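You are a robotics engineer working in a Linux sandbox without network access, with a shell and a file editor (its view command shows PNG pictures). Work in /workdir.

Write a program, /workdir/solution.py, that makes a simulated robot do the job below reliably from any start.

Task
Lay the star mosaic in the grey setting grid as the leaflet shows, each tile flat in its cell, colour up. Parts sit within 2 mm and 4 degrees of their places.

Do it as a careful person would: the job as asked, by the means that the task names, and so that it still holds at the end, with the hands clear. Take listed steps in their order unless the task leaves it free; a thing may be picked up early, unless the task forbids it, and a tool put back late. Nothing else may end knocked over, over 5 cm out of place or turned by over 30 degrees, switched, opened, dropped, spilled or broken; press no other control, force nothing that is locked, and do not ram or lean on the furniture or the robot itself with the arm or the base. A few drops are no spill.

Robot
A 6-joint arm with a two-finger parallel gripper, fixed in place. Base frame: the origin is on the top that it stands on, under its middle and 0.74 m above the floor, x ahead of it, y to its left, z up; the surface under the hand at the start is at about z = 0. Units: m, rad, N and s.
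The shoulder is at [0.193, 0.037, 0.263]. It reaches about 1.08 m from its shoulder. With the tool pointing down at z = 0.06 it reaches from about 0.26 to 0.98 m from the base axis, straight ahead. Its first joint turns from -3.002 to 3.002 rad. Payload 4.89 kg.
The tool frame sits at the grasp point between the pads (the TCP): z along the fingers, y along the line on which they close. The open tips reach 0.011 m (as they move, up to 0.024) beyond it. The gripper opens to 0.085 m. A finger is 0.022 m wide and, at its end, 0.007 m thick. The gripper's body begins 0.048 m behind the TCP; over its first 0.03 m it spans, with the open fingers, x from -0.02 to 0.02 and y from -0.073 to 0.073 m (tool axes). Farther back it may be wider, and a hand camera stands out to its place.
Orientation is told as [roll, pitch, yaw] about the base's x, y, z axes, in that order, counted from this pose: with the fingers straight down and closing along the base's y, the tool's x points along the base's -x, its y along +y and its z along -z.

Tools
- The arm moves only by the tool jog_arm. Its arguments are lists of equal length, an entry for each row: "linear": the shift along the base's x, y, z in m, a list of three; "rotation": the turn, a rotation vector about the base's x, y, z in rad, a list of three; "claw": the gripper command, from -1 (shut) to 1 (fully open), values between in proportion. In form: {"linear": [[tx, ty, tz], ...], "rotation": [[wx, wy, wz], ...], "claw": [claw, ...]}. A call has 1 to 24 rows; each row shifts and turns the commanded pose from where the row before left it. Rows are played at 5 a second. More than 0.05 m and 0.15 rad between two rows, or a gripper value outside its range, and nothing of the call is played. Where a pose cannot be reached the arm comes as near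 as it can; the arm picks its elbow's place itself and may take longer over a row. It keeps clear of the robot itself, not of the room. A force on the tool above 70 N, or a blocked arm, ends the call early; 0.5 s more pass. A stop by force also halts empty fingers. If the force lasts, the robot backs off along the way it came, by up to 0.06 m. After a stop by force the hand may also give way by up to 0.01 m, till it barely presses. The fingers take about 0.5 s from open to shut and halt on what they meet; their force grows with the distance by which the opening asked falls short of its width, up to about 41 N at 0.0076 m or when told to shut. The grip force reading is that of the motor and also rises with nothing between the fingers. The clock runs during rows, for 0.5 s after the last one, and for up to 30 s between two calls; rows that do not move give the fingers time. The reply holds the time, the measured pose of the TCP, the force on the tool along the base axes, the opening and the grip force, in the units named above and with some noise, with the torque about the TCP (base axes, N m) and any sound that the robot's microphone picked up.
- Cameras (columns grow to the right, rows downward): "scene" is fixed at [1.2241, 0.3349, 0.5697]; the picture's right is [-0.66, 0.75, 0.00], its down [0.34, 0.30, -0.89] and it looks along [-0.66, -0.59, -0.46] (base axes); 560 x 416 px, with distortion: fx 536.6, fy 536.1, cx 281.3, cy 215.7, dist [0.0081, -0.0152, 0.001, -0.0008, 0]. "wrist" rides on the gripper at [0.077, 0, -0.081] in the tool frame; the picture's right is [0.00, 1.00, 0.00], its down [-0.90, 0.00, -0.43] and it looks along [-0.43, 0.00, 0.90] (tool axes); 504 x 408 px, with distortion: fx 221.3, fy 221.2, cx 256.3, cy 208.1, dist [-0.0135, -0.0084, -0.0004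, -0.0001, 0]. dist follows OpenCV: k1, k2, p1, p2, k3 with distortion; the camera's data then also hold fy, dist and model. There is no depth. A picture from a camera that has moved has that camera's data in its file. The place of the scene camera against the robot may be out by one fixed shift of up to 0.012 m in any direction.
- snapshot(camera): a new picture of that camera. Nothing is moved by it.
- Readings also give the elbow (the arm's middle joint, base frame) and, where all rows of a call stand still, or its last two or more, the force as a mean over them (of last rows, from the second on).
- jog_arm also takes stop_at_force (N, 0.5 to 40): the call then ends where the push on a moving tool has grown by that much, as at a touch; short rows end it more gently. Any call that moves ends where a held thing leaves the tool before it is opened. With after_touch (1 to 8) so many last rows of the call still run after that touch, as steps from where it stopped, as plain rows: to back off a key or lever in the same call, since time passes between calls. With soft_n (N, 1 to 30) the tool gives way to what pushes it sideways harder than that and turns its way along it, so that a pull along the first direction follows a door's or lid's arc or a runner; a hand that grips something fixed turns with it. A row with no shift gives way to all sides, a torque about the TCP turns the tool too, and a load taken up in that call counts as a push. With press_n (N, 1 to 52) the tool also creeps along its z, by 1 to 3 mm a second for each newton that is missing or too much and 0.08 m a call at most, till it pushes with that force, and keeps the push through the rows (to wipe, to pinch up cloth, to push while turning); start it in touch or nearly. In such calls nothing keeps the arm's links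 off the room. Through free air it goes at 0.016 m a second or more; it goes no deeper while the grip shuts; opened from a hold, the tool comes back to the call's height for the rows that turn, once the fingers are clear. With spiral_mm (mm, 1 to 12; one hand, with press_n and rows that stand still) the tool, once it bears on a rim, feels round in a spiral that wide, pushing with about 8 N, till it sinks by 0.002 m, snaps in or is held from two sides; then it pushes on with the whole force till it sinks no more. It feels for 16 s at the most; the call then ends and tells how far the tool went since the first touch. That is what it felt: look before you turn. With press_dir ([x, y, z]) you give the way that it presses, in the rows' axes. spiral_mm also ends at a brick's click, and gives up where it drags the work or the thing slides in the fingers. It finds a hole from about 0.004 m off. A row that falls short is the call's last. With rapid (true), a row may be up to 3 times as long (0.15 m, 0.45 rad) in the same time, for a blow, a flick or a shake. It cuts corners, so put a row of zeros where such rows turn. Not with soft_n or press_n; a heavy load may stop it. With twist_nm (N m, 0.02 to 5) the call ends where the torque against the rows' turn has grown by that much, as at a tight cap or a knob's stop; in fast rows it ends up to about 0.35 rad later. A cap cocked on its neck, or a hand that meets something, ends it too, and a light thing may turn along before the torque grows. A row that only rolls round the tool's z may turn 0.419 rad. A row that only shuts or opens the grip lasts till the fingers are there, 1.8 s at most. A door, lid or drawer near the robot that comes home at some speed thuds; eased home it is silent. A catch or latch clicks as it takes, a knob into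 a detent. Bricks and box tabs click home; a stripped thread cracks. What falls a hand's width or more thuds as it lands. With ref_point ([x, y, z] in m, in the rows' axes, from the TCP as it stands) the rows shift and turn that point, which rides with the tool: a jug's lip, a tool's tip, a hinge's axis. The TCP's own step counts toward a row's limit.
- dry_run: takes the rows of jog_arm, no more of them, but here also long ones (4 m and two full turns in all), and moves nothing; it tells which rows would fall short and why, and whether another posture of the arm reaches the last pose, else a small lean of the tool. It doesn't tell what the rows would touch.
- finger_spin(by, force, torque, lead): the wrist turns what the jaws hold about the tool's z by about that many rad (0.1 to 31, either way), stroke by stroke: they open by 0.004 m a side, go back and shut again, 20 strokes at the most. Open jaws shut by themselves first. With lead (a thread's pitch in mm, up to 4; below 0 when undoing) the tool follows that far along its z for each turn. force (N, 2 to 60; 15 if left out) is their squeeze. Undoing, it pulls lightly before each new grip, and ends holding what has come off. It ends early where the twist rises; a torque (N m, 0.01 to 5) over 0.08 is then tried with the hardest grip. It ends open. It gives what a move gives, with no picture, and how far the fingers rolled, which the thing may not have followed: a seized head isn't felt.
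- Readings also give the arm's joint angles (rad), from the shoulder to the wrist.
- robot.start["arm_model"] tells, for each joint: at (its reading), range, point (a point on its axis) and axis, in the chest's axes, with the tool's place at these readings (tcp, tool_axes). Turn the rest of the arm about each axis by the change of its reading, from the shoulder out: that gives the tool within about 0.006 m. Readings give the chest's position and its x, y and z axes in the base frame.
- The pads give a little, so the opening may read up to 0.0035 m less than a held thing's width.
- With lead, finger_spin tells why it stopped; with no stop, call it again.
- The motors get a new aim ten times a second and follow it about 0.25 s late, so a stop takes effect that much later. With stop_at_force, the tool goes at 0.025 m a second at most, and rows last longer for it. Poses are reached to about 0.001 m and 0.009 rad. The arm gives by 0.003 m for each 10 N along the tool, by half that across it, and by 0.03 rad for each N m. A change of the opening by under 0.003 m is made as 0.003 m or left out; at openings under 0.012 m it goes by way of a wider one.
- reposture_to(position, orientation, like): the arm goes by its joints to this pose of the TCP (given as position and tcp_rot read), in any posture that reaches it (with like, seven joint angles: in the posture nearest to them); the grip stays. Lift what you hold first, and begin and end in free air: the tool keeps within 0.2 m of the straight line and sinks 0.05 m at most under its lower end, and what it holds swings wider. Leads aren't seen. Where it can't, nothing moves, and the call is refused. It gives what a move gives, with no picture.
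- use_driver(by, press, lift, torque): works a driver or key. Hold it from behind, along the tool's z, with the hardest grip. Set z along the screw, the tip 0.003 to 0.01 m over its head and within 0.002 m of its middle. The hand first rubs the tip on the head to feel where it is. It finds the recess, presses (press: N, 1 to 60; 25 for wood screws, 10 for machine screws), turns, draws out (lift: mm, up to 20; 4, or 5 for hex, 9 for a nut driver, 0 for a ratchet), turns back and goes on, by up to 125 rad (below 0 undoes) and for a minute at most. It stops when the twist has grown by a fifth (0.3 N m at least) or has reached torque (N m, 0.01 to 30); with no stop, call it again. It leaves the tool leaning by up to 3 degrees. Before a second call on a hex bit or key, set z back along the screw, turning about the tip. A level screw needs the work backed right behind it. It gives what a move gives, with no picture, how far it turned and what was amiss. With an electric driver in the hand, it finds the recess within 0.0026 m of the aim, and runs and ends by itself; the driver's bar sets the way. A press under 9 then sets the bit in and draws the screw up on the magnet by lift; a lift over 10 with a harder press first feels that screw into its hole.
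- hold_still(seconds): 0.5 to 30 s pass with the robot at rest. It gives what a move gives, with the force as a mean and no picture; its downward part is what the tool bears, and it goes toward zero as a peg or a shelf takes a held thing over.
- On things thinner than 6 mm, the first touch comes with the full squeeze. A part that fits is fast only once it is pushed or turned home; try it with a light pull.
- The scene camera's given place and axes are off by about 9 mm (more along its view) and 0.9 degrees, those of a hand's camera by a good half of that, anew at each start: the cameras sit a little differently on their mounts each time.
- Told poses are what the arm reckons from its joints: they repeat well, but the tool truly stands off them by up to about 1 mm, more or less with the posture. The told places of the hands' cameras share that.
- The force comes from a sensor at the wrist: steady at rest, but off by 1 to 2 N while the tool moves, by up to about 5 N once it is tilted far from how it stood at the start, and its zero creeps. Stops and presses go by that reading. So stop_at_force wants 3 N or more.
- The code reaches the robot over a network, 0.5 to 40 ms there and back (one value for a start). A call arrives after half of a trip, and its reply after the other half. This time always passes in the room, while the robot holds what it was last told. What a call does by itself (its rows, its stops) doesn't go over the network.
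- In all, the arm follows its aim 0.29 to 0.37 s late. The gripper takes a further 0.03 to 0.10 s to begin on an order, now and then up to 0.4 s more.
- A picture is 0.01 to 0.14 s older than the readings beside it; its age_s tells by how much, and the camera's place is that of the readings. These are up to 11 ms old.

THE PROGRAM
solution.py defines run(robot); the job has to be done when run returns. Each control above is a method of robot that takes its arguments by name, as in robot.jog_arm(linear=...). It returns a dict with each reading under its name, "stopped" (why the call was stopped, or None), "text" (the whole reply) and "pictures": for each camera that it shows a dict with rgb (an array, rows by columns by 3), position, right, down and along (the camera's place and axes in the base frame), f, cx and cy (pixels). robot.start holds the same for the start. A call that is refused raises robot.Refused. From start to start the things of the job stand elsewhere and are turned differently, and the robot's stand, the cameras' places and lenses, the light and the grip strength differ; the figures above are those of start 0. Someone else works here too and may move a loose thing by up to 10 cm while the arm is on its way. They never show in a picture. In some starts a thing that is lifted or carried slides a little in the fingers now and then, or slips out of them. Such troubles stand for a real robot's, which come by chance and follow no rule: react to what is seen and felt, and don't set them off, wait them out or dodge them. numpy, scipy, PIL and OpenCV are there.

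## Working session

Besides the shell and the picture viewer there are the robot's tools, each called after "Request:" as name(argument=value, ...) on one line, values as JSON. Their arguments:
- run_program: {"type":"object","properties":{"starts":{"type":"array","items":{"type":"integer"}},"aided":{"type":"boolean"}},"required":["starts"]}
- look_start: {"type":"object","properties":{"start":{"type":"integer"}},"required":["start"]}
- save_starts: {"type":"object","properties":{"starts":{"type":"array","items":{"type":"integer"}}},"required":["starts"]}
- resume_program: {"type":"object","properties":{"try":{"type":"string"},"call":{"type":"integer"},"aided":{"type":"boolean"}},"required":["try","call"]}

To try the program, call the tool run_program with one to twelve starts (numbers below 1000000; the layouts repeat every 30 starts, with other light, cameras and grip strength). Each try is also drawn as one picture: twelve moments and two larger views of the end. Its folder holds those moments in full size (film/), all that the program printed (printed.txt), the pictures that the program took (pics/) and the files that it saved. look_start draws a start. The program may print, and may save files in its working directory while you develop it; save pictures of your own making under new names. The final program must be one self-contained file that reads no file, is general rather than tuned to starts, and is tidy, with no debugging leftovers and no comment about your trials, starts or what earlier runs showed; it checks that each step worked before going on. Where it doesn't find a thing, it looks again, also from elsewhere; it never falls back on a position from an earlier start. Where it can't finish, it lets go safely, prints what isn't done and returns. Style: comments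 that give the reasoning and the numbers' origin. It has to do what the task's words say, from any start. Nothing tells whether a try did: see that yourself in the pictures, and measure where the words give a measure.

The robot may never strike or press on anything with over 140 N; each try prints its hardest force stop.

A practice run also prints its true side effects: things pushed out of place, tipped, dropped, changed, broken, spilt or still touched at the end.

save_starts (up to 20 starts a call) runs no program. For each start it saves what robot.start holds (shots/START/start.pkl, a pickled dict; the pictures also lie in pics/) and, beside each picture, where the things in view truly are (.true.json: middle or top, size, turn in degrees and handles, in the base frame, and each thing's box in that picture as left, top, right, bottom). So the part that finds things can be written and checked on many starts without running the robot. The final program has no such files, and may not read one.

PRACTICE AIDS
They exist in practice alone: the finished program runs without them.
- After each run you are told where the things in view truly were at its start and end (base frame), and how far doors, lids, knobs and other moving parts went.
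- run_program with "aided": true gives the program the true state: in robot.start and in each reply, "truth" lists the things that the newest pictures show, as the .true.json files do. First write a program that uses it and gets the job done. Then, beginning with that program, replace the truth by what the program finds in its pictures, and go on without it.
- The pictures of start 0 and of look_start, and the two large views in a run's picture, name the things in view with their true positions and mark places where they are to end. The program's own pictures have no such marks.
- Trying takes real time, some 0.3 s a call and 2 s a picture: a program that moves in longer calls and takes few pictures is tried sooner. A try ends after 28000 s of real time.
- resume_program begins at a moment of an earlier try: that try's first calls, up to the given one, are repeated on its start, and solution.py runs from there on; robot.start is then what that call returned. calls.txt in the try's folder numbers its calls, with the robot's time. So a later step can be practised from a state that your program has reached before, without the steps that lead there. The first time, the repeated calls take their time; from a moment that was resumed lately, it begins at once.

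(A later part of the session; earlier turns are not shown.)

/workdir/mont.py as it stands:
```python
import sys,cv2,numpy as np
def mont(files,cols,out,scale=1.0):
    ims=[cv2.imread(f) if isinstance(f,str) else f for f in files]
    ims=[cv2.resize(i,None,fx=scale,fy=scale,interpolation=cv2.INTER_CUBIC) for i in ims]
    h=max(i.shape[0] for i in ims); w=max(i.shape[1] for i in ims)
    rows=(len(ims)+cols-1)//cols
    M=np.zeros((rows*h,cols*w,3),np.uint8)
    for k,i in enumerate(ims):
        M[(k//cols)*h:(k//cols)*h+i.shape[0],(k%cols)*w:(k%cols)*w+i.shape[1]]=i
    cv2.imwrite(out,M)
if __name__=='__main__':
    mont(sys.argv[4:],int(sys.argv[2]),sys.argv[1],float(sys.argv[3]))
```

```bash
cd /workdir && cat parts/70_scene.py
```

```text
# ---------------------------------------------------------------- looking round
# Leans of the tool for a look, as turns about the line from the robot's column and across it.
# A negative turn across the line points the tool outward, which adds to the reach.
LEANS = [(0, 0), (0, -0.3), (0, 0.3), (0.3, 0), (-0.3, 0),
         (0, -0.6), (0, 0.6), (0.6, 0), (-0.6, 0), (0.45, 0.45), (-0.45, 0.45)]
ROOM_STEP = 0.005
HIGH_LOOK = 0.52            # from this far the whole hand stays above the leaflet's top


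def sight_pose(point, distance, axes):
    """The tool's pose that shows `point` in the middle of what the fingers leave free of the
    picture, 0.25 rad from the tool's axis."""
    sight = distance * np.array([-np.sin(0.25), 0, np.cos(0.25)])
    return Pose(axes, point - axes @ (sight + CAMERA_ON_TOOL.p))


class Scene:
    """What is known of the table, and the looks that find it out."""

    def __init__(self, arm):
        self.arm = arm
        self.grid = self.leaflet = None
        self.floor = FLOOR_Z    # the height of the grid's floor
        self.boards = []        # their corners
        self.laid = []          # (kind, number of the cell)
        self.tiles = []
        self.surveys = []
        self.screens = robot_solids(arm.kinematics.shoulder)[:3]   # they hide the table

    def cell(self, kind, index):
        return self.grid @ kind.cells[index]

    def free_cells(self, kind):
        return [index for index in range(4) if (kind, index) not in self.laid]

    def cell_near(self, tile):
        """The number of the free cell that this tile misses by less than 8 mm, or None."""
        for index in self.free_cells(tile.kind):
            cell = self.cell(tile.kind, index)
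            over = Pose(levelled(tile.pose).R, at_height(tile.pose.p, cell.p[2]))
            if tile.kind.apart(over, cell) < 0.008 and tile.pose.p[2] < cell.p[2] + 0.012:
                return index
        return None

    def laid_solids(self, only=None):
        return [self.cell(kind, index)(kind.solid) for kind, index in self.laid
                if only in (None, kind)]

    def hidden(self, view, kind):
        """The pixels in which no loose tile of this kind is to be sought."""
        return grown(view.hand, 2) | view.outline(self.screens + self.laid_solids(kind), 1)

    def tool_axes(self, point, yaws=None, leans=LEANS):
        """Ways to hold the tool over this point: upright first, and with the least turn."""
        if yaws is None:
            yaws = self.arm.aim.yaw + np.radians([180, 225, 135, 270, 90, 315, 45, 0])
        return [turn(turn_z(self.arm.bearing(point)) @ at_height(lean, 0)) @ turn_z(yaw) @ TOOL_DOWN
                for lean, yaw in itertools.product(leans, yaws)]

    def look_at(self, point, distance, yaws=None, leans=LEANS, wanted=None):
        """A view of `point` from the first pose that can be reached and whose line of sight,
        back from the point, is `wanted`; or None."""
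        arm = self.arm
        opening = None if len(arm.load) else MAX_OPENING
        postures = [OUTWARD] if arm.posture == OUTWARD else [INWARD] + [OUTWARD] * (not len(arm.load))
        outline = arm.outline(arm.opening)
        for axes in self.tool_axes(point, yaws, leans):
            pose = sight_pose(point, distance, axes)
            if pose(outline)[:, 2].min() < TRAVEL_Z:
                continue
            if wanted and not wanted(unit(pose(CAMERA_ON_TOOL.p) - point)):
                continue
            if any(arm.travel(pose, posture, opening) for posture in postures):
                return arm.look()
        return None

    def lookouts(self, first):
        """The point `first`, then points that cover all that the arm can reach, nearest first."""
        points = [at_height(self.arm.kinematics.shoulder, 0) + radius * turn_z(bearing)[:, 0]
                  for radius, step in ((0.38, 0.8), (0.78, 0.45))
                  for bearing in step * np.arange(-4, 5) if abs(bearing) < 1.9]
        return [at_height(first, 0)] + sorted(points, key=lambda p: np.linalg.norm(p - first))

    def find_grid(self):
        """Seek the grid from the lookouts, at first or after it has been moved."""
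        for point in self.lookouts(np.array([0.45, -0.15, 0]) if self.grid is None else self.grid.p):
            view = self.look_at(point, HIGH_LOOK, leans=LEANS[:2])
            grid = view and search_grid(view, self.laid, np.radians(np.arange(0, 90, 3)))
            if grid is None:
                continue
            if self.grid is not None:
                # Keep the cells' numbers: of the four quarter turns take the nearest.
                twist = turn_of(grid.R @ self.grid.R.T)[2]
                grid = Pose(turn_z(wrap(twist, np.pi / 2)) @ self.grid.R, grid.p)
            if self.refit_grid(view, grid, [], (5, 3, 2), 0.01):
                return view
        raise Stuck("the grid is not to be seen")

    def refit_grid(self, view, grid, solids, reaches, spread):
        """Measure the grid anew in this view, near `grid`. Returns whether it was there."""
        grid = Pose(grid.R, at_height(grid.p, self.floor))
        laid = [(grid @ kind.cells[index])(kind.solid) for kind, index in self.laid]
        hidden = view.hand | view.outline(laid + solids + self.screens)
        grid, share, count = refine_grid(view, grid, hidden, reaches, spread)
        if share < 0.5 or count < 25:
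            return False
        self.grid = grid
        return True

    def check_grid(self, view, solids=()):
        """Whether this close view shows the grid where it was; if not, it is sought anew."""
        if self.refit_grid(view, self.grid, list(solids), (5, 2.5, 1.5), 0.003):
            return True
        dbg("  GRID LOST")  #DEV
        self.find_grid()
        return False

    def find_leaflet(self, views):
        """Find the leaflet, which stands beside the grid and faces it, to 3 cm."""
        guesses = [[*(self.grid.p + away * turn_z(bearing)[:, 1])[:2], bearing + skew]
                   for bearing in np.radians(np.arange(0, 360, 5))
                   for away in (0.16, 0.2, 0.24, 0.28, 0.32) for skew in (-0.3, 0, 0.3)]
        for point in self.lookouts(self.grid.p)[1:5]:
            pose, score = fit_sheet(views, paper, LEAFLET, LEAFLET_LEAN, guesses, 0.012)
            if score > 0.36:
                break
            views += filter(None, [self.look_at(point, HIGH_LOOK, leans=LEANS[:2])])
        self.set_leaflet(pose, 0.03)

    def set_leaflet(self, pose, margin):
        """Its stand fills the space behind it."""
        self.leaflet, sheet = pose, pose(LEAFLET)
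        behind = at_height(sheet[2:], 0) - 0.06 * unit(at_height(pose.R[:, 2], 0))
        self.screens[3:] = [np.vstack([sheet, behind])]
        self.arm.fences[4:] = [fence(self.screens[3], margin)]

    def calibrate(self):
        """Find the camera's mount from views of the empty grid all round, some leaning.
        Returns these views."""
        arm, views = self.arm, []
        yaws = arm.bearing(self.grid.p) + np.linspace(-2.9, 2.3, 7)
        for number, yaw in enumerate(yaws if arm.joints[5] > 0 else yaws[::-1]):
            views += filter(None, [self.look_at(self.grid.p, 0.23, [yaw],
                                                np.roll(LEANS[:5], -number, 0))])
        if len(views) < 3:
            raise Trouble("the grid cannot be seen from enough sides")
        mount, grid, share = calibrate(views, self.grid, arm.mount)
        dbg("calibrated", len(views), "%.2f" % share)  #DEV
        if share < 0.75:
            raise Trouble("the views of the grid do not agree")
        arm.mount, self.grid, self.floor = mount, grid, grid.p[2]
        arm.gains = arm.gains * white_balance(views, self.grid)
        return views

    @property
    def base(self):
        """The grid as a solid, from the table to the top of its ribs."""
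        span = (-WOOD_HALF, WOOD_HALF)
        return self.grid(box(span, span, (-FLOOR_Z, RIB_HIGH)))

    def over_grid(self, point, margin=0.0):
        return np.abs(self.grid.inverse()(point)[:2]).max() < WOOD_HALF + margin

    def highest_rest(self, point):
        """The highest level on which a loose tile can rest at this point."""
        return FLOOR_Z + TILE_THICK if self.over_grid(point, 0.04) else BOARD_THICK

    def spots(self, view, hidden, kind, centre, half, any_side=False):
        """The patches of this colour that are seen steeply enough and are within reach; with
        `any_side` also grey ones, but none on the grid, which is grey itself."""
        image, least = (view.bodies(kind), 0.75) if any_side else (view.likeness(kind), kind.least)
        spots = [spot for spot in tile_spots(view, image, least, hidden, centre, half)
                 if np.linalg.norm(view.rise(spot[0])) < 2.2 and np.linalg.norm(spot[0]) < 1.2]
        if any_side:
            return [spot for spot in spots if not self.over_grid(spot[0], 0.005)]
        if kind.tint is None:
            # A white tile on the grid has to stand out from its grey floor, by a sixth or more.
            corners = [cell.p * [1, 1, 0] for cell in KINDS[3].cells]
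            pixels = view.project(self.grid(np.array(corners)))
            columns, rows = np.int32(pixels[view.shows(pixels, hidden)]).T
            levels = cv2.blur(view.likeness(kind), (5, 5))[rows, columns]
            floor = np.median(levels) if len(levels) else np.inf
            spots = [(point, floor - 0.1 if self.over_grid(point) else low, high)
                     for point, low, high in spots
                     if high > floor + 0.15 or not self.over_grid(point)]
        return spots

    def enter(self, tile):
        """Put a tile on the list, in place of what was known less surely of the same one."""
        known = [other for other in self.tiles if other.kind is tile.kind and other is not tile
                 and (other.covers(tile.pose.p) or tile.covers(other.pose.p))]
        if all(tile.trust >= other.trust for other in known):
            tile.failures = max(other.failures for other in known + [tile])
            self.tiles = [other for other in self.tiles if other not in known + [tile]] + [tile]

    def note_tiles(self, view, kinds, centre, half, any_side=False):
        """Enter the tiles whose faces this view shows, taking them as flat for now. White ones,
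        whose faces look grey when they lean, are also sought by their whole outline, and so
        are the others with `any_side`."""
        for kind in kinds:
            hidden, found = self.hidden(view, kind), []
            for spot in self.spots(view, hidden, kind, centre, half):
                point, low, high = spot
                if any(tile.covers(point) for tile in found):
                    continue
                pose, score = guess_tile(view, hidden, kind, spot, (0.0,), self.highest_rest(point))
                pose, fit = refine_tile([view], [hidden], kind, pose, LYING / 2, (2, 1.5))
                trust = score * (0.2 + 0.7 * fit) * min(1, (high - low) / 0.6)
                # The grey sides of other tiles get a trust of up to a third as white faces.
                if score > 0.35 and (kind.tint is not None or trust > (0.3 if self.over_grid(point) else 0.5)):
                    found.append(Tile(kind, levelled(pose), trust))
            if any_side or kind.tint is None:
                for point, *_ in self.spots(view, hidden, kind, centre, half, True)[:16]:
                    if not any(tile.covers(point) for tile in found + self.tiles):
                        pose = measure_body([view], [hidden], kind, point, BOARD_THICK)
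                        found += [Tile(kind, pose, 0.51)] if pose else []
            for tile in found:
                self.enter(tile)

    def measure(self, tile, views):
        """Measure the tile in the last view and as many before it as show it. If it has been
        moved, take the nearest of its kind. Returns the number of views that agree on it."""
        kind = tile.kind
        hiddens = [self.hidden(view, kind) for view in views]
        # Off the grid, a white face that fits less than well is better judged by its body.
        least_fit = 0.85 if kind.tint is None and not self.over_grid(tile.pose.p) else 0.6
        if tile.trust == 1 and (len(views) > 1 or self.over_grid(tile.pose.p)):
            pose, fit, count = settle_tile(views, hiddens, kind, tile.pose)
            dbg("   follow %.2f" % fit, count, "tilt %.0f" % np.degrees(pose.tilt))  #DEV
            if fit > max(0.8, least_fit):
                tile.pose = pose
                return count
        others = [other for other in self.tiles if other is not tile and other.trust > 0.5]
        tries = [(np.linalg.norm(spot[0] - tile.pose.p) + 0.03 * any_side, any_side, spot)
                 for any_side in (False, True)
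                 for spot in self.spots(views[-1], hiddens[-1], kind, tile.pose.p, 0.16, any_side)
                 if tile.covers(spot[0]) or not any(other.covers(spot[0]) for other in others
                                                    if any_side or other.kind is kind)]
        for _, any_side, spot in sorted(tries, key=lambda entry: entry[0])[:5]:
            highest = self.highest_rest(spot[0])
            if any_side:
                # Views from before the tile was found elsewhere may not show it.
                showing = [(view, hidden) for view, hidden in zip(views, hiddens)
                           if view is views[-1] or view.shows(view.project(spot[0][None]), hidden, 20)[0]]
                pose, count = measure_body(*zip(*showing), kind, spot[0], highest), len(showing)
            else:
                pose, count = measure_face(views, hiddens, kind, spot, highest, least_fit)
            if pose:
                tile.pose, tile.trust = pose, 1.0
                self.enter(tile)
                return count
        return 0

    def survey(self):
        """Look over the boards, which lie on either side of the grid, along the leaflet."""
        self.boards = []
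        for side in (1, -1):
            point = at_height(self.grid.p + side * 0.3 * self.leaflet.R[:, 0], 0)
            view = self.look_at(point, 0.45)
            if view:
                self.surveys.append(view)
                self.note_tiles(view, KINDS, point, 0.42)
                guesses = [(point + shift)[:2].tolist() + [self.leaflet.yaw]
                           for shift in box(*[np.linspace(-0.16, 0.16, 21)] * 2, (0,))]
                pose, score = fit_sheet([view], wood, BOARD, np.eye(3), guesses, 0.005,
                                        self.screens + [self.base])
                dbg("board %.2f" % score, np.round(pose.p[:2], 3))  #DEV
                self.boards += [pose(BOARD)] if score > 0.25 else []

    def measure_leaflet(self, views):
        """With the calibrated camera the leaflet is found to 5 mm."""
        guess = [*self.leaflet.p[:2], self.leaflet.yaw]
        self.set_leaflet(fit_sheet(views, paper, LEAFLET, LEAFLET_LEAN, [guess], 0.003)[0], 0.008)

    def solids(self, without=None):
        """The grid, the laid tiles and those of the loose ones that are surely there."""
        return [self.base] + self.laid_solids() + [
            tile.solid for tile in self.tiles if tile is not without and tile.trust > 0.5]

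    def ways_out(self, tile):
        """Shifts that slide this tile into the open, the best first. It is kept from running
        into anything, and from going up onto a board."""
        middle, shoulder = tile.solid.mean(0), self.arm.kinematics.shoulder
        rim = at_height(np.vstack([tile.solid, tile.pose(tile.kind.rim[::2])]), 0)
        shifts = np.array([[length * turn_z(heading)[:, 0] for length in np.arange(0, 0.25, 0.01)]
                           for heading in self.grid.yaw + np.radians(np.arange(0, 360, 7.5))])
        blocked, room = 0, 0.05
        for number, solid in enumerate(self.boards + self.solids(tile) + self.screens):
            planes = fence(prism(solid, -1, 1), 0)
            if solid[:, 2].max() < middle[2] + 0.004 and clearance(middle[None], [planes]) < 0:
                continue        # the tile lies on this one
            gaps = ((shifts[:, :, None] + rim) @ planes[:, :3].T + planes[:, 3]).max(3).min(2)
            # The pose is 2 mm unsure, and what overlaps from the start does no harm.
            blocked = np.maximum(blocked, np.minimum(gaps[:, :1], 0) - 0.002 - gaps)
            room = np.minimum(room, gaps + 0.04 * (number < len(self.boards)))
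        reach = np.linalg.norm((middle + shifts - shoulder)[..., :2], axis=2)
        chance = np.random.default_rng(tile.failures).random((len(shifts), 1))
        costs = (8 * np.maximum.accumulate(blocked, 1) - room + 0.12 * np.linalg.norm(shifts, axis=2)
                 + 0.3 * np.maximum(np.abs(reach - 0.5) - 0.25, 0) + 0.003 * tile.failures * chance)
        # One shift for each heading, of 2 cm or more.
        best = 2 + costs[:, 2:].argmin(1)
        order = np.argsort(costs[np.arange(len(best)), best])
        return shifts[order, best[order]]

    def room(self):
        """A lattice of points on the table, and how far each is from anything but bare wood."""
        free = False
        for view in self.surveys:
            hidden = view.hand | view.outline(self.screens, 4)
            rgb, valid, world = view.from_above(cv2.GaussianBlur(view.rgb, (0, 0), 1.5), hidden,
                                                self.grid.p, 0.6, ROOM_STEP, 0.0)
            # Table and wood are brown, unlike the floor of the room; any edge shows in the hue.
            hue = rgb / (rgb.sum(2, keepdims=True) + 25)
            uneven = cv2.morphologyEx(hue, cv2.MORPH_GRADIENT, np.ones((3, 3))).max(2) > 0.02
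            free = free | valid & ~uneven & (hue[..., 0] - hue[..., 1] > 0.035)
        free = np.uint8(free & (np.abs(self.grid.inverse()(world)[..., :2]).max(2) > WOOD_HALF))
        for tile in self.tiles:
            if tile.trust > 0.3:
                corners = (tile.solid - world[0, 0])[:, :2] / ROOM_STEP
                cv2.fillConvexPoly(free, cv2.convexHull(np.int32(np.rint(corners))), 0)
        free[[0, -1]] = free[:, [0, -1]] = 0
        return world, ROOM_STEP * cv2.distanceTransform(free, cv2.DIST_L2, 5)

    def free_places(self, rim, start, farthest):
        """Points and turns at which a shape with this rim has 20 mm of room all round, which
        the fingers need. They lie from 0.36 m to `farthest` from the robot's column, and
        come in the order of the detour between `start` and the grid."""
        world, room = self.room()
        points = world[::5, ::5].reshape(-1, 3)
        reach = np.linalg.norm((points - self.arm.kinematics.shoulder)[:, :2], axis=1)
        points = points[(reach > 0.36) & (reach < farthest)]
        detour = (np.linalg.norm(points - start, axis=1)
                  + 1.2 * np.linalg.norm(points - self.grid.p, axis=1))
        places = []
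        for yaw in np.radians(np.arange(-180, 180, 30)):
            at = np.float32((points[:, None] + rim @ turn_z(yaw).T - world[0, 0]) / ROOM_STEP)
            least = cv2.remap(room, at[..., 0], at[..., 1], cv2.INTER_LINEAR).min(1)
            # Up to 15 mm more room is worth a detour.
            costs = detour + 0.03 * abs(yaw) - 10 * np.minimum(least, 0.035)
            places += [(costs[k], points[k], yaw) for k in np.flatnonzero(least > 0.02)]
        return [place[1:] for place in sorted(places, key=lambda place: place[0])]
```

```bash
cd /workdir && cat parts/80_job.py | head -290
```

```text
# ---------------------------------------------------------------- the job
STAND_OFF = 0.065           # from here the camera has the whole tile ahead of the fingers
HOVER = TILE_THICK + 0.005  # a tile this far over its seat clears its neighbours
PATIENCE = 20               # rounds in a row without a tile laid before giving up


class Job:
    """Picks the tiles and sets them. `tile`, `grasp` and `held` tell what is in the hand."""

    def __init__(self, robot):
        self.arm = Arm(robot)
        self.scene = Scene(self.arm)
        self.tile = self.grasp = self.held = None
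        self.seated = None      # the level at which the finger tips meet a laid tile
        self.barred = []        # poses and postures for setting that the robot has declined
        self.last_seen = {}     # for each kind, where a search for it begins
        self.looks = 0          # looks for a missing tile since the last one was laid

    def prepare(self, start):
        arm, scene = self.arm, self.scene
        views = [View(start["pictures"]["scene"], start),
                 View(start["pictures"]["wrist"], start, arm.mount)]
        arm.move([Pose(arm.pose.R, at_height(arm.pose.p, max(arm.pose.p[2], 0.38)))])
        views.append(scene.find_grid())
        scene.find_leaflet(views)
        for tries_left in (2, 1, 0):
            try:
                views = scene.calibrate()
                self.gauge_fingers()
                break
            except Trouble as trouble:
                dbg("TROUBLE", trouble)  #DEV
                if not tries_left:
                    raise Stuck(trouble)
                arm.rise()
                scene.find_grid()
        scene.survey()
        scene.measure_leaflet(views + scene.surveys)
        dbg("mount", np.round(arm.mount, 4), np.round(scene.grid.p, 4), np.round(turn_of(scene.grid.R), 4))  #DEV
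        dbg([[round(float(t.trust), 2) for t in scene.tiles if t.kind is k] for k in KINDS])  #DEV

    def gauge_fingers(self):
        """Views alone leave the camera's height over the finger tips unsure by a millimetre.
        Settle it by both seeing and touching the floor of a square cell."""
        arm, scene = self.arm, self.scene
        for cell, grip in itertools.product(KINDS[3].cells, KINDS[3].grips):
            floor = Pose((cell @ grip.frame).R, at_height(cell.p, 0))
            tool = scene.grid @ floor @ tool_at(TOOL_DOWN, np.zeros(3), PROBE_OPENING)
            if not arm.travel(tool.shifted(0.045 * UP), OUTWARD, PROBE_OPENING, [tool]):
                continue
            if scene.refit_grid(arm.look(), scene.grid, [], (3, 2, 1.5), 0.003):
                level = self.feel_level((scene.grid @ floor).p, 0.005)
                error = level - (scene.grid @ floor).p[2]
                dbg("gauge %.2f level %.1f" % (1000 * error, 1000 * level))  #DEV
                arm.move([tool.shifted(0.045 * UP)], step=0.02)
                # A rib would be 4 mm too high, the wooden base 5 mm too low.
                if abs(error) > 0.002 or not scene.refit_grid(arm.look(), scene.grid, [], (3, 2, 1.5), 0.003):
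                    raise Trouble("the grid is not where it was seen")
                arm.mount[3:] -= error * CAMERA_ON_TOOL.R[2]
                scene.floor, self.seated = level, level + TILE_THICK
                return
        raise Trouble("the floor of the grid cannot be touched")

    def feel_level(self, point, depth):
        """The height at which the closed finger tips meet something, down to `depth` under
        this point. The tool is upright and near by."""
        arm = self.arm
        tool = tool_at(arm.aim.R, point, PROBE_OPENING)
        # The tips reach farther as they close, so they first get 9 mm over the point.
        above = Pose(tool.R, at_height(tool.p, max(arm.aim.p[2], tool.p[2] + 0.009)))
        if np.linalg.norm(above.p - arm.aim.p) > 0.002:
            arm.move([Pose(tool.R, at_height(arm.aim.p, above.p[2])), above], step=0.02)
        if above.p[2] < tool.p[2] + 0.03:
            arm.grip(PROBE_OPENING)
        if not arm.feel(tool.shifted(-depth * UP), PROBE_OPENING, depth + 0.007):
            raise Trouble("nothing is to be felt where a face should be")
        return arm.pose.p[2] - tip_reach(PROBE_OPENING)

    # ------------------------------------------------------------ picking
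    def settings(self, kind, held, width, posture):
        """The ways to set a tile that is held so, by the arm's model, the handiest first:
        (number of the cell, the tile's pose in the grid's frame)."""
        arm, ways = self.arm, []
        outline = np.vstack([arm.outline(width), held(kind.solid)])
        for index, same in itertools.product(self.scene.free_cells(kind), kind.alike):
            seat = kind.cells[index] @ same
            tool = self.scene.grid @ seat @ held.inverse()
            if any(side == posture and np.linalg.norm(tool.p - pose.p) < 0.01
                   and np.linalg.norm(turn_of(tool.R @ pose.R.T)) < 0.2
                   for pose, side in self.barred):
                continue
            joints = [arm.clear_joints(pose, posture, outline)
                      for pose in (tool, tool.shifted(0.04 * UP))]
            if joints[0] is not None and joints[1] is not None:
                ways.append((abs(joints[0][5] - arm.joints[5]), index, seat))
        return [way[1:] for way in sorted(ways, key=lambda way: way[0])]

    def setting_grasps(self, kind, posture):
        return [grasp for grasp in upright_grasps(kind)
                if self.settings(kind, grasp.held, grasp.width, posture)]

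    def plans(self, tile):
        """Grasps and postures for this tile, the best first. Each failure changes the choice."""
        arm = self.arm
        if tile.flat and tile.failures % 3 < 2:
            for posture in (arm.posture, -arm.posture):
                grasps = sorted(self.setting_grasps(tile.kind, posture),
                                key=lambda grasp: -np.trace((tile.pose @ grasp.tool).R @ arm.aim.R.T))
                yield from ((grasp, posture) for grasp in np.roll(grasps, -tile.failures))
        random = np.random.default_rng(tile.failures)
        grasps = sorted(fetching_grasps(tile),
                        key=lambda grasp: grasp.cost + 0.2 * tile.failures * random.random())
        yield from ((grasp, posture) for posture in (OUTWARD, INWARD) for grasp in grasps)

    def stand_over(self, tile):
        """Go to where the best grasp that is free and in reach begins. Returns it, or None."""
        arm = self.arm
        # A neighbour may have been moved; in the end only touch can rule a grasp out.
        solids = self.scene.solids(tile)[:None if tile.failures % 6 < 4 else 1 + len(self.scene.laid)]
        clutter = [fence(solid, 0.001) for solid in solids]
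        for grasp, posture in self.plans(tile):
            tool = tile.pose @ grasp.tool
            shallow = tool.shifted(min(0, 0.002 - grasp.give) * tool.R[:, 2])
            fingers = shallow(tip_points(grasp.width, grasp.opening))
            rest = tool(np.vstack(hand_boxes(grasp.opening)[2:] + [HAND_BULK]))
            if clearance(np.vstack([fingers, rest]), clutter) < 0 or rest[:, 2].min() < 0.014:
                continue
            if arm.travel(tool.shifted(-STAND_OFF * tool.R[:, 2]), posture, grasp.opening, [tool]):
                return grasp
        return None

    def study(self, tile):
        """Look at the tile from close by till its pose is sure. One view will do for a flat
        tile whose height is going to be felt; else it takes two from different sides.
        Returns the last view, or None if the tile is gone."""
        arm, scene, views, count = self.arm, self.scene, [], 0
        grasp = self.stand_over(tile)
        simple = grasp and grasp.upright and not tile.failures
        view = arm.look() if grasp else scene.look_at(tile.pose.p, 0.2)
        for _ in range(4):
            if view is None:
                break
            views.append(view)
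            expected = tile.pose.p
            count = scene.measure(tile, views[-3:])
            if count and np.linalg.norm(tile.pose.p - expected) > 0.03:
                views, count = views[-1:], 1
            elif count > 1 or count and simple and tile.flat and not scene.over_grid(tile.pose.p):
                break
            taken = np.array([unit(view.camera.p - tile.pose.p) for view in views])
            face = tile.pose.R[:, 2] if count else UP
            view = (scene.look_at(tile.pose.p, 0.2, wanted=lambda sight:
                                  (taken @ sight).max() < 0.9 and sight @ face > 0.45)
                    or scene.look_at(tile.pose.p, 0.2,
                                     wanted=lambda sight: (taken @ sight).max() < 0.96))
        return views[-1] if count else None

    def drag(self, tile):
        """Slide a tile that is hard to get at into the open, with the finger tips on top."""
        arm, scene = self.arm, self.scene
        tile.failures += 1
        clutter, outline = [fence(solid, 0) for solid in scene.solids(tile)], arm.outline(0)
        for shift, axes in itertools.product(scene.ways_out(tile)[:8], scene.tool_axes(tile.pose.p)):
            # Up to 6 mm beside the middle the tips still bear on the narrowest tile.
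            tool = max((tool_at(axes, tile.top + aside * axes[:, 1], 0) for aside in (0, 0.006, -0.006)),
                       key=lambda tool: min(0.006, clearance(tool(outline), clutter)))
            if clearance(tool(outline), clutter) > 0.001 and any(
                    arm.travel(tool.shifted(0.04 * UP), posture, 0, [tool, tool.shifted(shift)])
                    for posture in (arm.posture, -arm.posture)):
                break
        else:
            raise Trouble(f"a {tile.kind.name} cannot be reached")
        if not arm.feel(tool.shifted(-min(0.016, tile.top[2] - 0.012) * UP), slow=0.028):
            raise Trouble(f"the {tile.kind.name} is not to be felt")
        # The arm gives 3 mm to 10 N, so this presses with about 5 N; the pads grip better
        # than the table does. A stop at 7 N is too weak to move the grid.
        start = arm.aim.shifted(-0.0015 * UP)
        arm.move([start])
        dbg("  drag", np.round(1000 * shift), "tilt %.0f" % np.degrees(tool.tilt), "touch %.1f top %.1f" % (1000 * (arm.pose.p[2] - tool.p[2]), 1000 * tile.top[2]), arm.force)  #DEV
        stopped = arm.play(arm.rows([start, start.shifted(shift)], 0.006), stop_at_force=7)
        dbg("  dragged", stopped, np.round(1000 * (arm.pose.p - start.p)), arm.force)  #DEV
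        tile.pose = tile.pose.shifted(at_height(arm.pose.p - start.p, 0))
        arm.rise()

    def pick(self, tile, grasp, view):
        """Take the tile that `view` showed, from where this grasp begins, and lift it."""
        arm, scene, kind = self.arm, self.scene, tile.kind
        tile.failures += 1
        if grasp.upright:
            # A picture tells the height only roughly, and with it the place along its ray.
            # No face lies lower than that of a tile on the table.
            seen = tile.pose.p[2]
            error = self.feel_level(tile.pose.p, np.clip(seen - 0.013, 0.004, 0.016)) - seen
            pose, fit = refine_tile([view], [scene.hidden(view, kind)], kind,
                                    tile.pose.shifted(error * view.rise(tile.pose.p)),
                                    LYING * [1, 1, 1, 1, 1, 0.001], (2.5, 1.5))
            dbg("  felt %.1f top %.1f fit %.2f" % (1000 * error, 1000 * (seen + error), fit))  #DEV
            if fit < 0.5:
                raise Trouble(f"the {kind.name} is not at the height at which it was seen")
            tile.pose = levelled(pose)
            arm.move([(tile.pose @ grasp.tool).shifted((PINCH + 0.004) * UP)], grasp.opening)
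        tool = tile.pose @ grasp.tool
        if arm.feel(tool, slow=0.02):
            # The tips go 1.5 mm farther as they close, so the tool makes room for that.
            if (tool.p - arm.pose.p) @ tool.R[:, 2] > grasp.give:
                raise Trouble(f"a finger met something beside the {kind.name}")
            arm.move([arm.aim.shifted(-0.0015 * tool.R[:, 2])])
        # Asking for 9 mm less than the width gives the full squeeze.
        arm.grip(grasp.width - 0.009)
        dbg("  grip", "up" * grasp.upright, arm.posture, "cost %.2f" % grasp.cost, arm.opening, arm.reading["grip_force"], np.round(1000 * (tool.inverse() @ arm.pose).p, 1), "tilt %.0f" % np.degrees(tool.tilt))  #DEV
        if abs(arm.opening - grasp.width) > (0.002 if grasp.upright else 0.007):
            raise Trouble(f"the fingers did not close on the sides of the {kind.name}")
        # The pads centre the tile between them; along them it stays where it was.
        missed = (arm.pose.inverse() @ tile.pose).p - grasp.tool.inverse().p
        self.tile, self.grasp = tile, grasp
        scene.tiles.remove(tile)
        self.hold(grasp.held.shifted(missed * [1, 0, 1]))
        arm.rise(0.004)
        self.check_grip()

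    def hold(self, held):
        """A tile is carried just over the others, so that it lands gently if it slips. It
        still clears them by 5 mm if it sags by 0.1 rad."""
        arm, kind, self.held = self.arm, self.tile.kind, held
        arm.load, arm.level = np.zeros((0, 3)), TRAVEL_Z
        if held:
            highest = max(self.seated, np.vstack(self.scene.solids())[:, 2].max())
            arm.load, arm.level = held(kind.solid), highest + 0.005 + 0.1 * kind.radius

    def gripping(self):
        return self.arm.opening > self.arm.asked + 0.003 and self.arm.reading["grip_force"] > 8

    def check_grip(self):
        if not self.gripping():
            raise Trouble(f"the {self.tile.kind.name} has slipped out of the fingers")

    def let_go(self):
        """Open the fingers; the tile is then a loose one again, about where it was held."""
        self.tile.pose, self.tile.failures = levelled(self.arm.pose @ self.held), 0
        self.scene.enter(self.tile)
        self.hold(None)
        self.arm.grip(self.arm.opening + 0.006)

    # ------------------------------------------------------------ setting
    def measure_held(self, view):
        """Measure the tile in the hand. Returns whether it is still held well for setting."""
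        kind, hidden = self.tile.kind, grown(view.hand, 2)
        # Touch gave its height in the fingers and the pads give its turn. If it has slid
        # since, then along the pads and round the line on which they close.
        in_tool = np.kron(np.eye(2), self.held.R)
        (firm, firm_fit), (loose, loose_fit) = (
            refine_tile([view], [hidden], kind, view.tool @ self.held, np.diag(spread) @ in_tool, reaches)
            for spread, reaches in (((0.005, 0.005, 0.008, 0.0015, 0.0015, 0.0002), (5, 2.5, 1.5)),
                                    ((0.005, 0.1, 0.008, 0.003, 0.0015, 0.003), (8, 5, 2.5, 1.5))))
        d, e = (view.tool @ self.held).inverse() @ firm, firm.inverse() @ loose  #DEV
        dbg("  held %.2f" % firm_fit, np.round(d.p * 1000, 2), "%.1f" % (1000 * turn_of(d.R)[2]), "loose %.2f" % loose_fit, np.round(self.held.R @ e.p * 1000, 1), np.round(np.degrees(self.held.R @ turn_of(e.R)), 1))  #DEV
        pose, fit = (loose, loose_fit) if loose_fit > firm_fit + 0.12 else (firm, firm_fit)
        self.hold(view.tool.inverse() @ pose)
        return fit > 0.5 and self.held.tilt < np.radians(8)

    def hover(self):
        """Bring the held tile over a free cell. Returns the cell's number and the tile's pose
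        in it, or None if the tile, as it is held, cannot be brought to any."""
        arm = self.arm
        for index, seat in self.settings(self.tile.kind, self.held, self.grasp.width, arm.posture):
            tool = self.scene.grid @ seat @ self.held.inverse()
            if arm.travel(tool.shifted(HOVER * UP), arm.posture, None, [tool]):
                self.check_grip()
                return index, seat
            self.barred.append((tool, arm.posture))
        return None

    def set_down(self):
        """Let the held tile go into a free cell. Returns the cell's number, or None if the
        tile has to be taken anew for that."""
        arm, scene = self.arm, self.scene
        for _ in range(3):
            setting = self.hover()
            if setting is None:
                return None
            index, seat = setting
            view = arm.look()
            if not self.measure_held(view):
                return None
            before = scene.grid @ seat  #DEV
            if not scene.check_grid(view, [view.tool(arm.load)]):
                continue
            dbg("  cell", index, np.round(1000 * ((scene.grid @ seat).p - before.p), 2))  #DEV
```

```bash
cd /workdir && cat parts/80_job.py | tail -n +291; cat dev_record.py; cat grab.py hook.py
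```

```text
            tool = scene.grid @ seat @ self.held.inverse()
            tool = self.inject(tool)  #DEV
            arm.move([tool.shifted((HOVER - 0.002) * UP)])
            touched = arm.feel(tool.shifted(-0.001 * UP), slow=HOVER)
            self.check_grip()
            dbg("  stop", touched, np.round(1000 * (arm.pose.p - tool.p), 2), "%.1f" % (1000 * turn_of(arm.pose.R @ tool.R.T)[2]))  #DEV
            # The finger tips have to get down to the neighbours' faces at least.
            if arm.pose.p[2] - tip_reach(arm.opening) < self.seated + 0.0025:
                self.let_go()
                return index
            arm.move([tool.shifted(HOVER * UP)], step=0.02)
        return None

    def inject(self, tool):  #DEV
        return tool  #DEV

    def lies_flat(self, kind, index):
        """Feel whether a tile lies flat in this cell: one that rests on a rib is at least
        2 mm too high in its middle. The tool is upright and near by."""
        middle = at_height(self.scene.cell(kind, index).p, self.seated)
        raised = self.feel_level(middle, 0.004) - self.seated
        dbg("  SEAT %.1f" % (1000 * raised), "RAISED" * int(raised > .001))  #DEV
        self.arm.rise()
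        return -0.002 < raised < 0.001

    def confirm(self, tile, index):
        if not self.lies_flat(tile.kind, index):
            raise Trouble(f"the {tile.kind.name} does not lie flat in its cell")
        self.scene.tiles.remove(tile)
        self.scene.laid.append((tile.kind, index))
        self.looks = 0

    def reach_over(self, kind, pose):
        """Bring the closed fingers upright over a tile that lies flat in this pose."""
        arm = self.arm
        for posture, grip in itertools.product((arm.posture, -arm.posture), kind.grips):
            tool = tool_at((pose @ grip.frame).R @ TOOL_DOWN, pose.p, PROBE_OPENING)
            if arm.travel(tool.shifted(0.04 * UP), posture, PROBE_OPENING, [tool]):
                return
        raise Trouble(f"the {kind.name} cannot be reached")

    def push_home(self, tile, index, view):
        """Slide a tile that lies just beside its cell into it, with the finger tips on its face."""
        arm, scene, kind = self.arm, self.scene, tile.kind
        tile.failures += 1
        if not scene.check_grid(view, [tile.solid]):
            raise Trouble("the grid has been moved")
        lying = levelled(tile.pose)
        seat = max((scene.cell(kind, index) @ same for same in kind.alike),
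                   key=lambda seat: np.trace(seat.R @ lying.R.T))
        self.reach_over(kind, lying)
        level = self.feel_level(lying.p, lying.p[2] - self.seated + 0.004)
        if level < self.seated + 0.001:
            return
        # The tips, 11 mm to each side, meet a leaning face above its middle. It is the
        # tile's back that has to come over the cell.
        error = level - 0.011 * tile.pose.tilt - lying.p[2]
        back = tile.pose(-TILE_THICK * UP) + error * view.rise(lying.p)
        shift = at_height(seat.p - back, 0)
        twist = turn_of(seat.R @ lying.R.T)[2]
        dbg("  push", np.round(1000 * shift, 1), "%.1f deg" % np.degrees(twist), "level %.1f" % (1000 * (level - self.seated)))  #DEV
        # The arm and the pads give by about a millimetre before the tile follows.
        target = Pose(turn_z(twist) @ arm.aim.R, arm.aim.p + shift + 0.001 * unit(shift))
        arm.play(np.vstack([np.zeros((4, 6)), arm.rows([arm.aim, target], 0.001, 0.02)]), press_n=8)

    # ------------------------------------------------------------ parking
    def park(self):
        """Lay the held tile down flat on a free spot from which it can be taken upright."""
        arm, scene, kind = self.arm, self.scene, self.tile.kind
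        axes = resting_turn(kind, self.held, self.grasp.width)[0]
        axes = turn_z(turn_of(arm.aim.R @ axes.T)[2]) @ axes
        solid = arm.load @ axes.T
        foot = at_height(solid.mean(0), solid[:, 2].min())
        rim = levelled(Pose(axes, -foot) @ self.held)(np.vstack([kind.rim, kind.corners]))
        # The folded wrist reaches 0.6 m; the other posture is kept well inside its 0.9 m.
        farthest = 0.82 if self.setting_grasps(kind, OUTWARD) else 0.56
        clutter, uneven = [fence(solid, 0.001) for solid in scene.solids()], []
        for point, yaw in scene.free_places(rim, arm.pose.p, farthest):
            tool = Pose(turn_z(yaw) @ axes, point - turn_z(yaw) @ foot)
            if (any(np.linalg.norm(point - other) < 0.06 for other in uneven)
                    or clearance(tool(arm.outline(arm.opening + 0.006)), clutter) < 0
                    or not arm.travel(tool.shifted(arm.level * UP), arm.posture, None,
                                      [tool, tool.shifted(-0.04 * tool.R[:, 2])])):
                continue
            self.check_grip()
            touched = arm.feel(tool.shifted(-0.008 * UP), slow=0.025)
            self.check_grip()
            dbg("  park", np.round(point, 3), touched, "%.1f" % (1000 * (arm.pose.p[2] - tool.p[2])))  #DEV
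            if touched and arm.pose.p[2] < tool.p[2] + BOARD_THICK + 0.006 + 0.01 * len(uneven):
                self.let_go()
                arm.grip(arm.opening + 0.008)
                arm.rise()
                return
            uneven.append(point)
            arm.move([tool.shifted(arm.level * UP)])
        scene.survey()
        raise Trouble(f"there is no place to put the {kind.name} down")

    # ------------------------------------------------------------ the whole
    def choose(self, kind):
        """The next tile of this kind: first one that lies on the grid, else the surest. If none
        is known, go round the lookouts, twice at the most, from where the last one was."""
        scene = self.scene
        lookouts = scene.lookouts(self.last_seen.get(kind, scene.grid.p))
        while not (tiles := [tile for tile in scene.tiles if tile.kind is kind]):
            rounds, number = divmod(self.looks, len(lookouts))
            if rounds == 2:
                raise Stuck(f"no further {kind.name} is to be found")
            self.looks += 1
            if view := scene.look_at(lookouts[number], 0.4 - 0.1 * rounds):
                scene.note_tiles(view, [kind], lookouts[number], 0.35, any_side=True)
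        return max(tiles, key=lambda tile: tile.trust * (1 + 2 * scene.over_grid(tile.pose.p))
                   - 0.15 * tile.failures)

    def find(self, kind):
        """The next tile of this kind, measured, and the view of it."""
        while True:
            tile = self.choose(kind)
            dbg("%s at %s t=%.0f" % (kind.name, np.round(tile.pose.p, 3), self.arm.reading["t"]), "f%d" % tile.failures, "%.2f" % tile.trust)  #DEV
            if self.looks == 0:
                self.last_seen[kind] = tile.pose.p
            if view := self.study(tile):
                return tile, view
            dbg("  GONE")  #DEV
            self.scene.tiles.remove(tile)

    def lay_one(self, kind):
        tile, view = self.find(kind)
        if tile.failures:
            self.scene.note_tiles(view, KINDS, tile.pose.p, 0.12)
        index = self.scene.cell_near(tile)
        if index is not None and tile.failures % 4 < 3:
            self.push_home(tile, index, view)
        elif tile.failures % 6 == 2 or not (grasp := self.stand_over(tile)):
            return self.drag(tile)
        else:
            self.pick(tile, grasp, view)
            index = self.set_down() if self.grasp.upright else None
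        if index is None:
            self.park()
        else:
            self.confirm(tile, index)

    def recover(self):
        """Make the hand free and clear again. A tile that it has lost is sought under it."""
        arm, scene = self.arm, self.scene
        arm.grip(arm.asked if self.held else arm.opening + 0.006)
        if self.held and not self.gripping():
            place = (arm.pose @ self.held).p
            self.let_go()
            rest = FLOOR_Z + RIB_HIGH if scene.over_grid(place) else BOARD_THICK / 2
            self.tile.pose.p = at_height(place, rest + TILE_THICK)
        arm.rise()
        if self.held:
            self.park()

    def inspect(self):
        """Look at the mosaic. A tile that is not seen in its cell counts as loose again. The
        dark joints blur the outlines, so one that only seems a little off is first felt."""
        scene = self.scene
        view = scene.look_at(scene.grid.p, 0.23)
        if not (view and scene.check_grid(view)):
            raise Trouble("the mosaic is not to be seen where it was")
        for kind, index in list(scene.laid):
            cell = scene.cell(kind, index)
            pose, fit = refine_tile([view], [grown(view.hand, 2)], kind, cell,
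                                    LYING * [1, 1, 0.3, 0.5, 0.5, 0.01], (2.5, 1.5))
            off = cell.inverse() @ pose
            dbg("  inspect %s %d %.2f %.1f %.1f" % (kind.name[0], index, fit, 1000 * np.linalg.norm(off.p), np.degrees(turn_of(off.R)[2])))  #DEV
            # The task allows 2 mm and 4 degrees.
            if fit < 0.3 or np.linalg.norm(off.p) > 0.002 or abs(turn_of(off.R)[2]) > np.radians(4):
                scene.laid.remove((kind, index))
                tile = Tile(kind, cell, 1.0)
                scene.enter(tile)
                if fit >= 0.3:
                    self.reach_over(kind, cell)
                    self.confirm(tile, index)

    def missing(self):
        return [kind for kind in KINDS if self.scene.free_cells(kind)]

    def lay_all(self):
        """Lay the kinds in the leaflet's order, each one fully before the next."""
        most, idle, troubled = 0, 0, False
        while idle < PATIENCE:
            try:
                if troubled:
                    self.recover()
                    troubled = False
                if self.missing():
                    self.lay_one(self.missing()[0])
                else:
                    self.inspect()
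                    if not self.missing():
                        return
            except Trouble as trouble:
                dbg("TROUBLE", trouble)  #DEV
                troubled = True
            except (TypeError, ValueError, IndexError, AttributeError, NameError, cv2.error):  #DEV
                import traceback; dbg("TROUBLE BUG", traceback.format_exc()[-700:]); troubled = True  #DEV
            idle = 0 if len(self.scene.laid) > most else idle + 1
            most = max(most, len(self.scene.laid))
        raise Stuck("trying again does not help")

    def give_up(self):
        """Leave the hand empty and clear: if there is no free spot, a held tile is lowered
        where it is till it rests on something."""
        arm = self.arm
        with contextlib.suppress(Trouble, Stuck, arm.robot.Refused):
            if self.seated:
                self.recover()
        with contextlib.suppress(Trouble, arm.robot.Refused):
            if self.held:
                drop = arm.aim(arm.load)[:, 2].min()
                arm.feel(arm.aim.shifted(-drop * UP), slow=0.06)
                self.let_go()
            arm.rise()


def run(robot):
    job = Job(robot)
    try:
        job.prepare(robot.start)
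        job.lay_all()
        print("The mosaic is laid.")
    except (Stuck, Trouble, robot.Refused) as reason:
        job.give_up()
        print(f"Stopped, as {reason}. Not laid:", ", ".join(
            f"{len(job.scene.free_cells(kind))} x {kind.name}" for kind in job.missing()) or "none")


class Recorder:
    def __init__(s, robot):
        s.r = robot; s.start = robot.start; s.Refused = robot.Refused
        s.f = open("log.pkl", "wb"); s.put(("start", {}, s.strip(robot.start)))
    def put(s, e):
        import pickle
        pickle.dump(e, s.f); s.f.flush()
    def strip(s, r):
        r = dict(r)
        if "pictures" in r:
            r["pictures"] = {k: {**v, "rgb": cv2.imencode(".png", v["rgb"], [cv2.IMWRITE_PNG_COMPRESSION, 1])[1]} for k, v in r["pictures"].items()}
        return r
    def __getattr__(s, name):
        def call(**kw):
            try:
                r = getattr(s.r, name)(**kw)
            except s.Refused as e:
                s.put((name, kw, {"refused": str(e)})); raise
            s.put((name, kw, s.strip(r)))
            return r
        return call
    def mark(s, *a):
        s.put(("mark", {}, a))
    def save(s):
        s.f.close()


_run = run
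def run(robot):
    rec = Recorder(robot)
    try:
        _run(rec)
    finally:
        rec.save()


def dbg(*a):
    with open("dbg.txt", "a") as f:
        print(*a, file=f)
"""grab.py tag: cache the calibration of a run -> cal/tag.pkl ; views(tag) gives {call: View}"""
import sys,pickle,os,hook,replay,numpy as np
def cal(tag):
    f='/workdir/cal/%s.pkl'%tag
    if not os.path.exists(f):
        import glob,types
        src=open(glob.glob('/workdir/runs/%s*/solution.py'%tag)[0]).read()
        m=types.ModuleType('sol'); exec(compile(src,'sol','exec'),m.__dict__); m.dbg=lambda *a:None
        R=replay.Replay(tag); job=m.Job(R); job.prepare(R.start); s=job.scene
        os.makedirs('/workdir/cal',exist_ok=True)
        pickle.dump(dict(mount=job.arm.mount,gains=job.arm.gains,grid=(s.grid.R,s.grid.p),leaflet=(s.leaflet.R,s.leaflet.p),screens=s.screens,seated=job.seated,calls=R.i+1,
            tiles=[(m.KINDS.index(t.kind),t.pose.R,t.pose.p,t.trust) for t in s.tiles]),open(f,'wb'))
    return pickle.load(open(f,'rb'))
def views(tag,only=None):
    import lib
    c=cal(tag); out={}; log=replay.load(tag); reading=log[0][2]
    for i,(n,kw,r) in enumerate(log):
        if n=='snapshot':
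            if only is None or i in only: out[i]=lib.View(replay.unstrip(r)['pictures']['wrist'],reading,c['mount'],c['gains']); out[i].t=reading['t']
        elif n!='mark' and 'position' in r: reading=r
    return out
def scene(tag):
    import lib
    c=cal(tag); R=replay.Replay(tag); job=lib.Job(R); s=job.scene
    job.arm.mount,job.arm.gains=c['mount'],c['gains']; s.grid=lib.Pose(*c['grid']); s.leaflet=lib.Pose(*c['leaflet']); s.set_leaflet(s.leaflet,.008); job.seated=c['seated']; s.floor=s.grid.p[2]
    return job
if __name__=='__main__':
    for t in sys.argv[1:]: print(t,cal(t)['calls'])
"""replay a run with its own solution.py up to robot time T, returning the Job"""
import sys,glob,types,replay,numpy as np
def upto(tag,T,quiet=True,patch=None):
    src=open(glob.glob('/workdir/runs/%s*/solution.py'%tag)[0]).read()
    m=types.ModuleType('sol'); exec(compile(src,'sol','exec'),m.__dict__)
    m.dbg=(lambda *a:None) if quiet else print
    R=replay.Replay(tag); job=m.Job(R); views=[]
    look=m.Arm.look
    def hooked(self):
        v=look(self); v.t=self.reading['t']; views.append(v)
        if v.t>=T: raise replay.End('time')
        return v
    m.Arm.look=hooked
    try: job.prepare(R.start); job.lay_all()
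    except replay.End as e: print(e)
    return m,job,views
```

```bash
cd /workdir && cat replay.py t_board.py t_why.py sm.py; ls cal runs | head -100
```

```text
import pickle,glob,cv2,numpy as np
def unstrip(r):
    if isinstance(r,dict) and 'pictures' in r:
        r=dict(r); r['pictures']={k:{**v,'rgb':cv2.imdecode(v['rgb'],1)} for k,v in r['pictures'].items()}
    return r
def load(tag):
    f=open(glob.glob('/workdir/runs/%s*/log.pkl'%tag)[0],'rb'); out=[]
    try:
        while True: out.append(pickle.load(f))
    except (EOFError,pickle.UnpicklingError): pass
    return out[0] if isinstance(out[0],list) else out
def shots(tag):
    """(index, last reading, snapshot reply, last mark)"""
    log=load(tag); out=[]; reading=log[0][2]; mark=None
    for i,(n,kw,r) in enumerate(log):
        if n=='mark': mark=r
        elif n=='snapshot': out.append((i,reading,unstrip(r),mark))
        elif 'position' in r: reading=r
    return out
class End(BaseException): pass
class Replay:
    class Refused(Exception): pass
    def __init__(s,tag):
        s.log=[e for e in load(tag) if e[0]!='mark']; s.start=unstrip(s.log[0][2]); s.i=0
    def mark(s,*a): pass
    def __getattr__(s,name):
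        def call(**kw):
            s.i+=1
            if s.i>=len(s.log) or s.log[s.i][0]!=name: raise End('diverged at %d: %s'%(s.i,name))
            r=s.log[s.i][2]
            if 'refused' in r: raise s.Refused(r['refused'])
            return unstrip(r)
        return call
import sys,grab,lib,numpy as np,cv2
from lib import *
from mont import mont
ims=[]
for tag in sys.argv[1:]:
    c=grab.cal(tag); V=grab.views(tag,range(c['calls'])); vs=list(V.values())[-2:]; g=Pose(*c['grid']); L=Pose(*c['leaflet'])
    for v in vs:
        side=np.sign((v.on_level([v.centre+[0,-30]],0)[0]-g.p)@L.R[:,0]); P=g.p+side*.3*L.R[:,0]
        rgb,valid,world=v.from_above(cv2.GaussianBlur(v.rgb,(0,0),.7),v.hand|v.outline(c['screens']),P,.3,.002,.009)
        hue=rgb/(rgb.sum(2,keepdims=True)+25); y=hue[...,1]-hue[...,2]
        m=np.uint8(valid&(y>.053)&(y<.11)&(hue[...,0]-hue[...,1]>.03)&(np.abs(g.inverse()(world)[...,:2]).max(2)>.135))
        m=cv2.morphologyEx(m,cv2.MORPH_OPEN,np.ones((5,5)))
        n,lab,st,_=cv2.connectedComponentsWithStats(m); k=1+st[1:,4].argmax()
        r=cv2.minAreaRect(np.argwhere(lab==k)[:,::-1].astype(np.int32))
        ctr=world[0,0]+np.r_[r[0],0]*.002
        print(tag,side,np.round(np.sort(r[1])*2),'yaw rel %.1f'%np.degrees(wrap(np.radians(r[2])-turn_of(g.R)[2],np.pi/2)),np.round((ctr-g.p)@np.column_stack([L.R[:,0],np.cross(UP,L.R[:,0])]),3),'y on %.3f off %.3f'%(np.median(y[lab==k]),np.median(y[valid&(lab==0)&(hue[...,0]-hue[...,1]>.035)])))
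        im=np.uint8(np.clip(rgb[...,::-1],0,255))*valid[...,None]; cv2.polylines(im,[np.int32(cv2.boxPoints(r))],True,(0,255,0),1); ims.append(im)
mont(ims[:10],5,'v/a.png',1)
"""t_why.py tag T: why the plans of the tile nearest the hand fail"""
import sys,hook,numpy as np,collections
m,job,views=hook.upto(sys.argv[1],float(sys.argv[2]))
arm=job.arm; P=np.array([float(x) for x in sys.argv[3:5]])
tile=min(job.scene.tiles,key=lambda t:np.linalg.norm(t.pose.p[:2]-P))
print(tile.kind.name,np.round(tile.pose.p,4),np.round(tile.pose.R[:,2],2),tile.failures,'posture',arm.posture,np.round(arm.joints,2),'load',len(arm.load),'barred',len(job.barred),'free',job.scene.free_cells(tile.kind))
clutter=job.scene.clutter([o for o in job.scene.tiles if o is not tile and tile.failures<4]); why=collections.Counter()
for g,p in job.plans(tile):
    tool=tile.pose@g.tool; f=tool(m.tip_points(g.width,g.opening)); rest=tool(np.vstack(m.hand_boxes(g.opening)[2:]+[m.HAND_BULK])); o=arm.outline(g.opening)
    st=tool.shifted(-m.STAND_OFF*tool.R[:,2])
    w='finger' if m.clearance(f,clutter)<0 else 'rest' if m.clearance(rest,clutter)<0 else 'low' if rest[:,2].min()<.014 else 'joints' if any(arm.clear_joints(q,p,o) is None for q in(tool,st)) else 'posture' if p!=arm.posture else 'path' if not list(arm.paths(st,o)) else 'ok'
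    why[(g.upright,p,w)]+=1
print(dict(why))
print([len(job.setting_grasps(tile.kind,p)) for p in(1,-1)])
print('leaflet',np.round(job.scene.leaflet.p,3),np.round(job.scene.leaflet.R[:,0],2),np.round(job.scene.leaflet.R[:,2],2),'ends',np.round(job.scene.leaflet(m.LEAFLET[:2]),3).tolist())
print([(t.kind.name[0],np.round(t.pose.p,3).tolist(),round(float(t.trust),2)) for t in job.scene.tiles if np.linalg.norm(t.pose.p-tile.pose.p)<.07])
print('fences',[round(float(m.clearance(tile.pose.p[None]+[[0,0,.03]],[f])),3) for f in arm.fences])
"""sm.py tag [from_t [to_t]]: one line per round; -v keeps all"""
import sys,glob,re
a=[x for x in sys.argv[1:] if x!='-v']; V='-v' in sys.argv
for f in sorted(glob.glob('/workdir/runs/%s*/dbg.txt'%a[0])):
    print('==',f.split('/')[-2]); lo=float(a[1]) if len(a)>1 else -1; hi=float(a[2]) if len(a)>2 else 1e9
    rounds=[[]]
    for l in open(f):
        if re.match(r'\w+ \w+ at \[',l): rounds.append([])
        rounds[-1].append(re.sub(r'\s+',' ',l).strip().replace('[ ','[').replace(' ]',']'))
    for r in rounds:
        m=re.search(r't=(\d+)',r[0]) if r else None; t=float(m[1]) if m else 0
        if not lo<=t<=hi: continue
        odd=[l for l in r if re.search('TROUBLE|GONE|RAISED|LOST|push|SLID|drag|NOTE',l)]
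        if V: print('; '.join(r)[:1500])
        elif odd or not m: print(r[0][:70],'|','; '.join(l[:110] for l in (odd if m else r[1:])))
cal:
016_start30.pkl
017_start47.pkl
017_start51.pkl
017_start52.pkl
017_start56.pkl
018_start72.pkl
019_start107.pkl
019_start111.pkl
019_start112.pkl
019_start115.pkl
019_start116.pkl
019_start61.pkl
019_start69.pkl
019_start72.pkl
019_start74.pkl
019_start92.pkl

runs:
003_start0
004_start0
005_start0
006_start17
007_start26
008_start26
009_start26
010_start0
011_start30
012_start0
013_start17
013_start21
013_start22
013_start26
014_start30
015_start0
015_start17
016_start30
017_start47
017_start51
017_start52
017_start56
018_start61
018_start62
018_start66
018_start69
018_start72
018_start74
018_start77
018_start81
018_start82
018_start84
018_start85
018_start88
019_start107
019_start111
019_start112
019_start115
019_start116
019_start61
019_start69
019_start72
019_start74
019_start92
```

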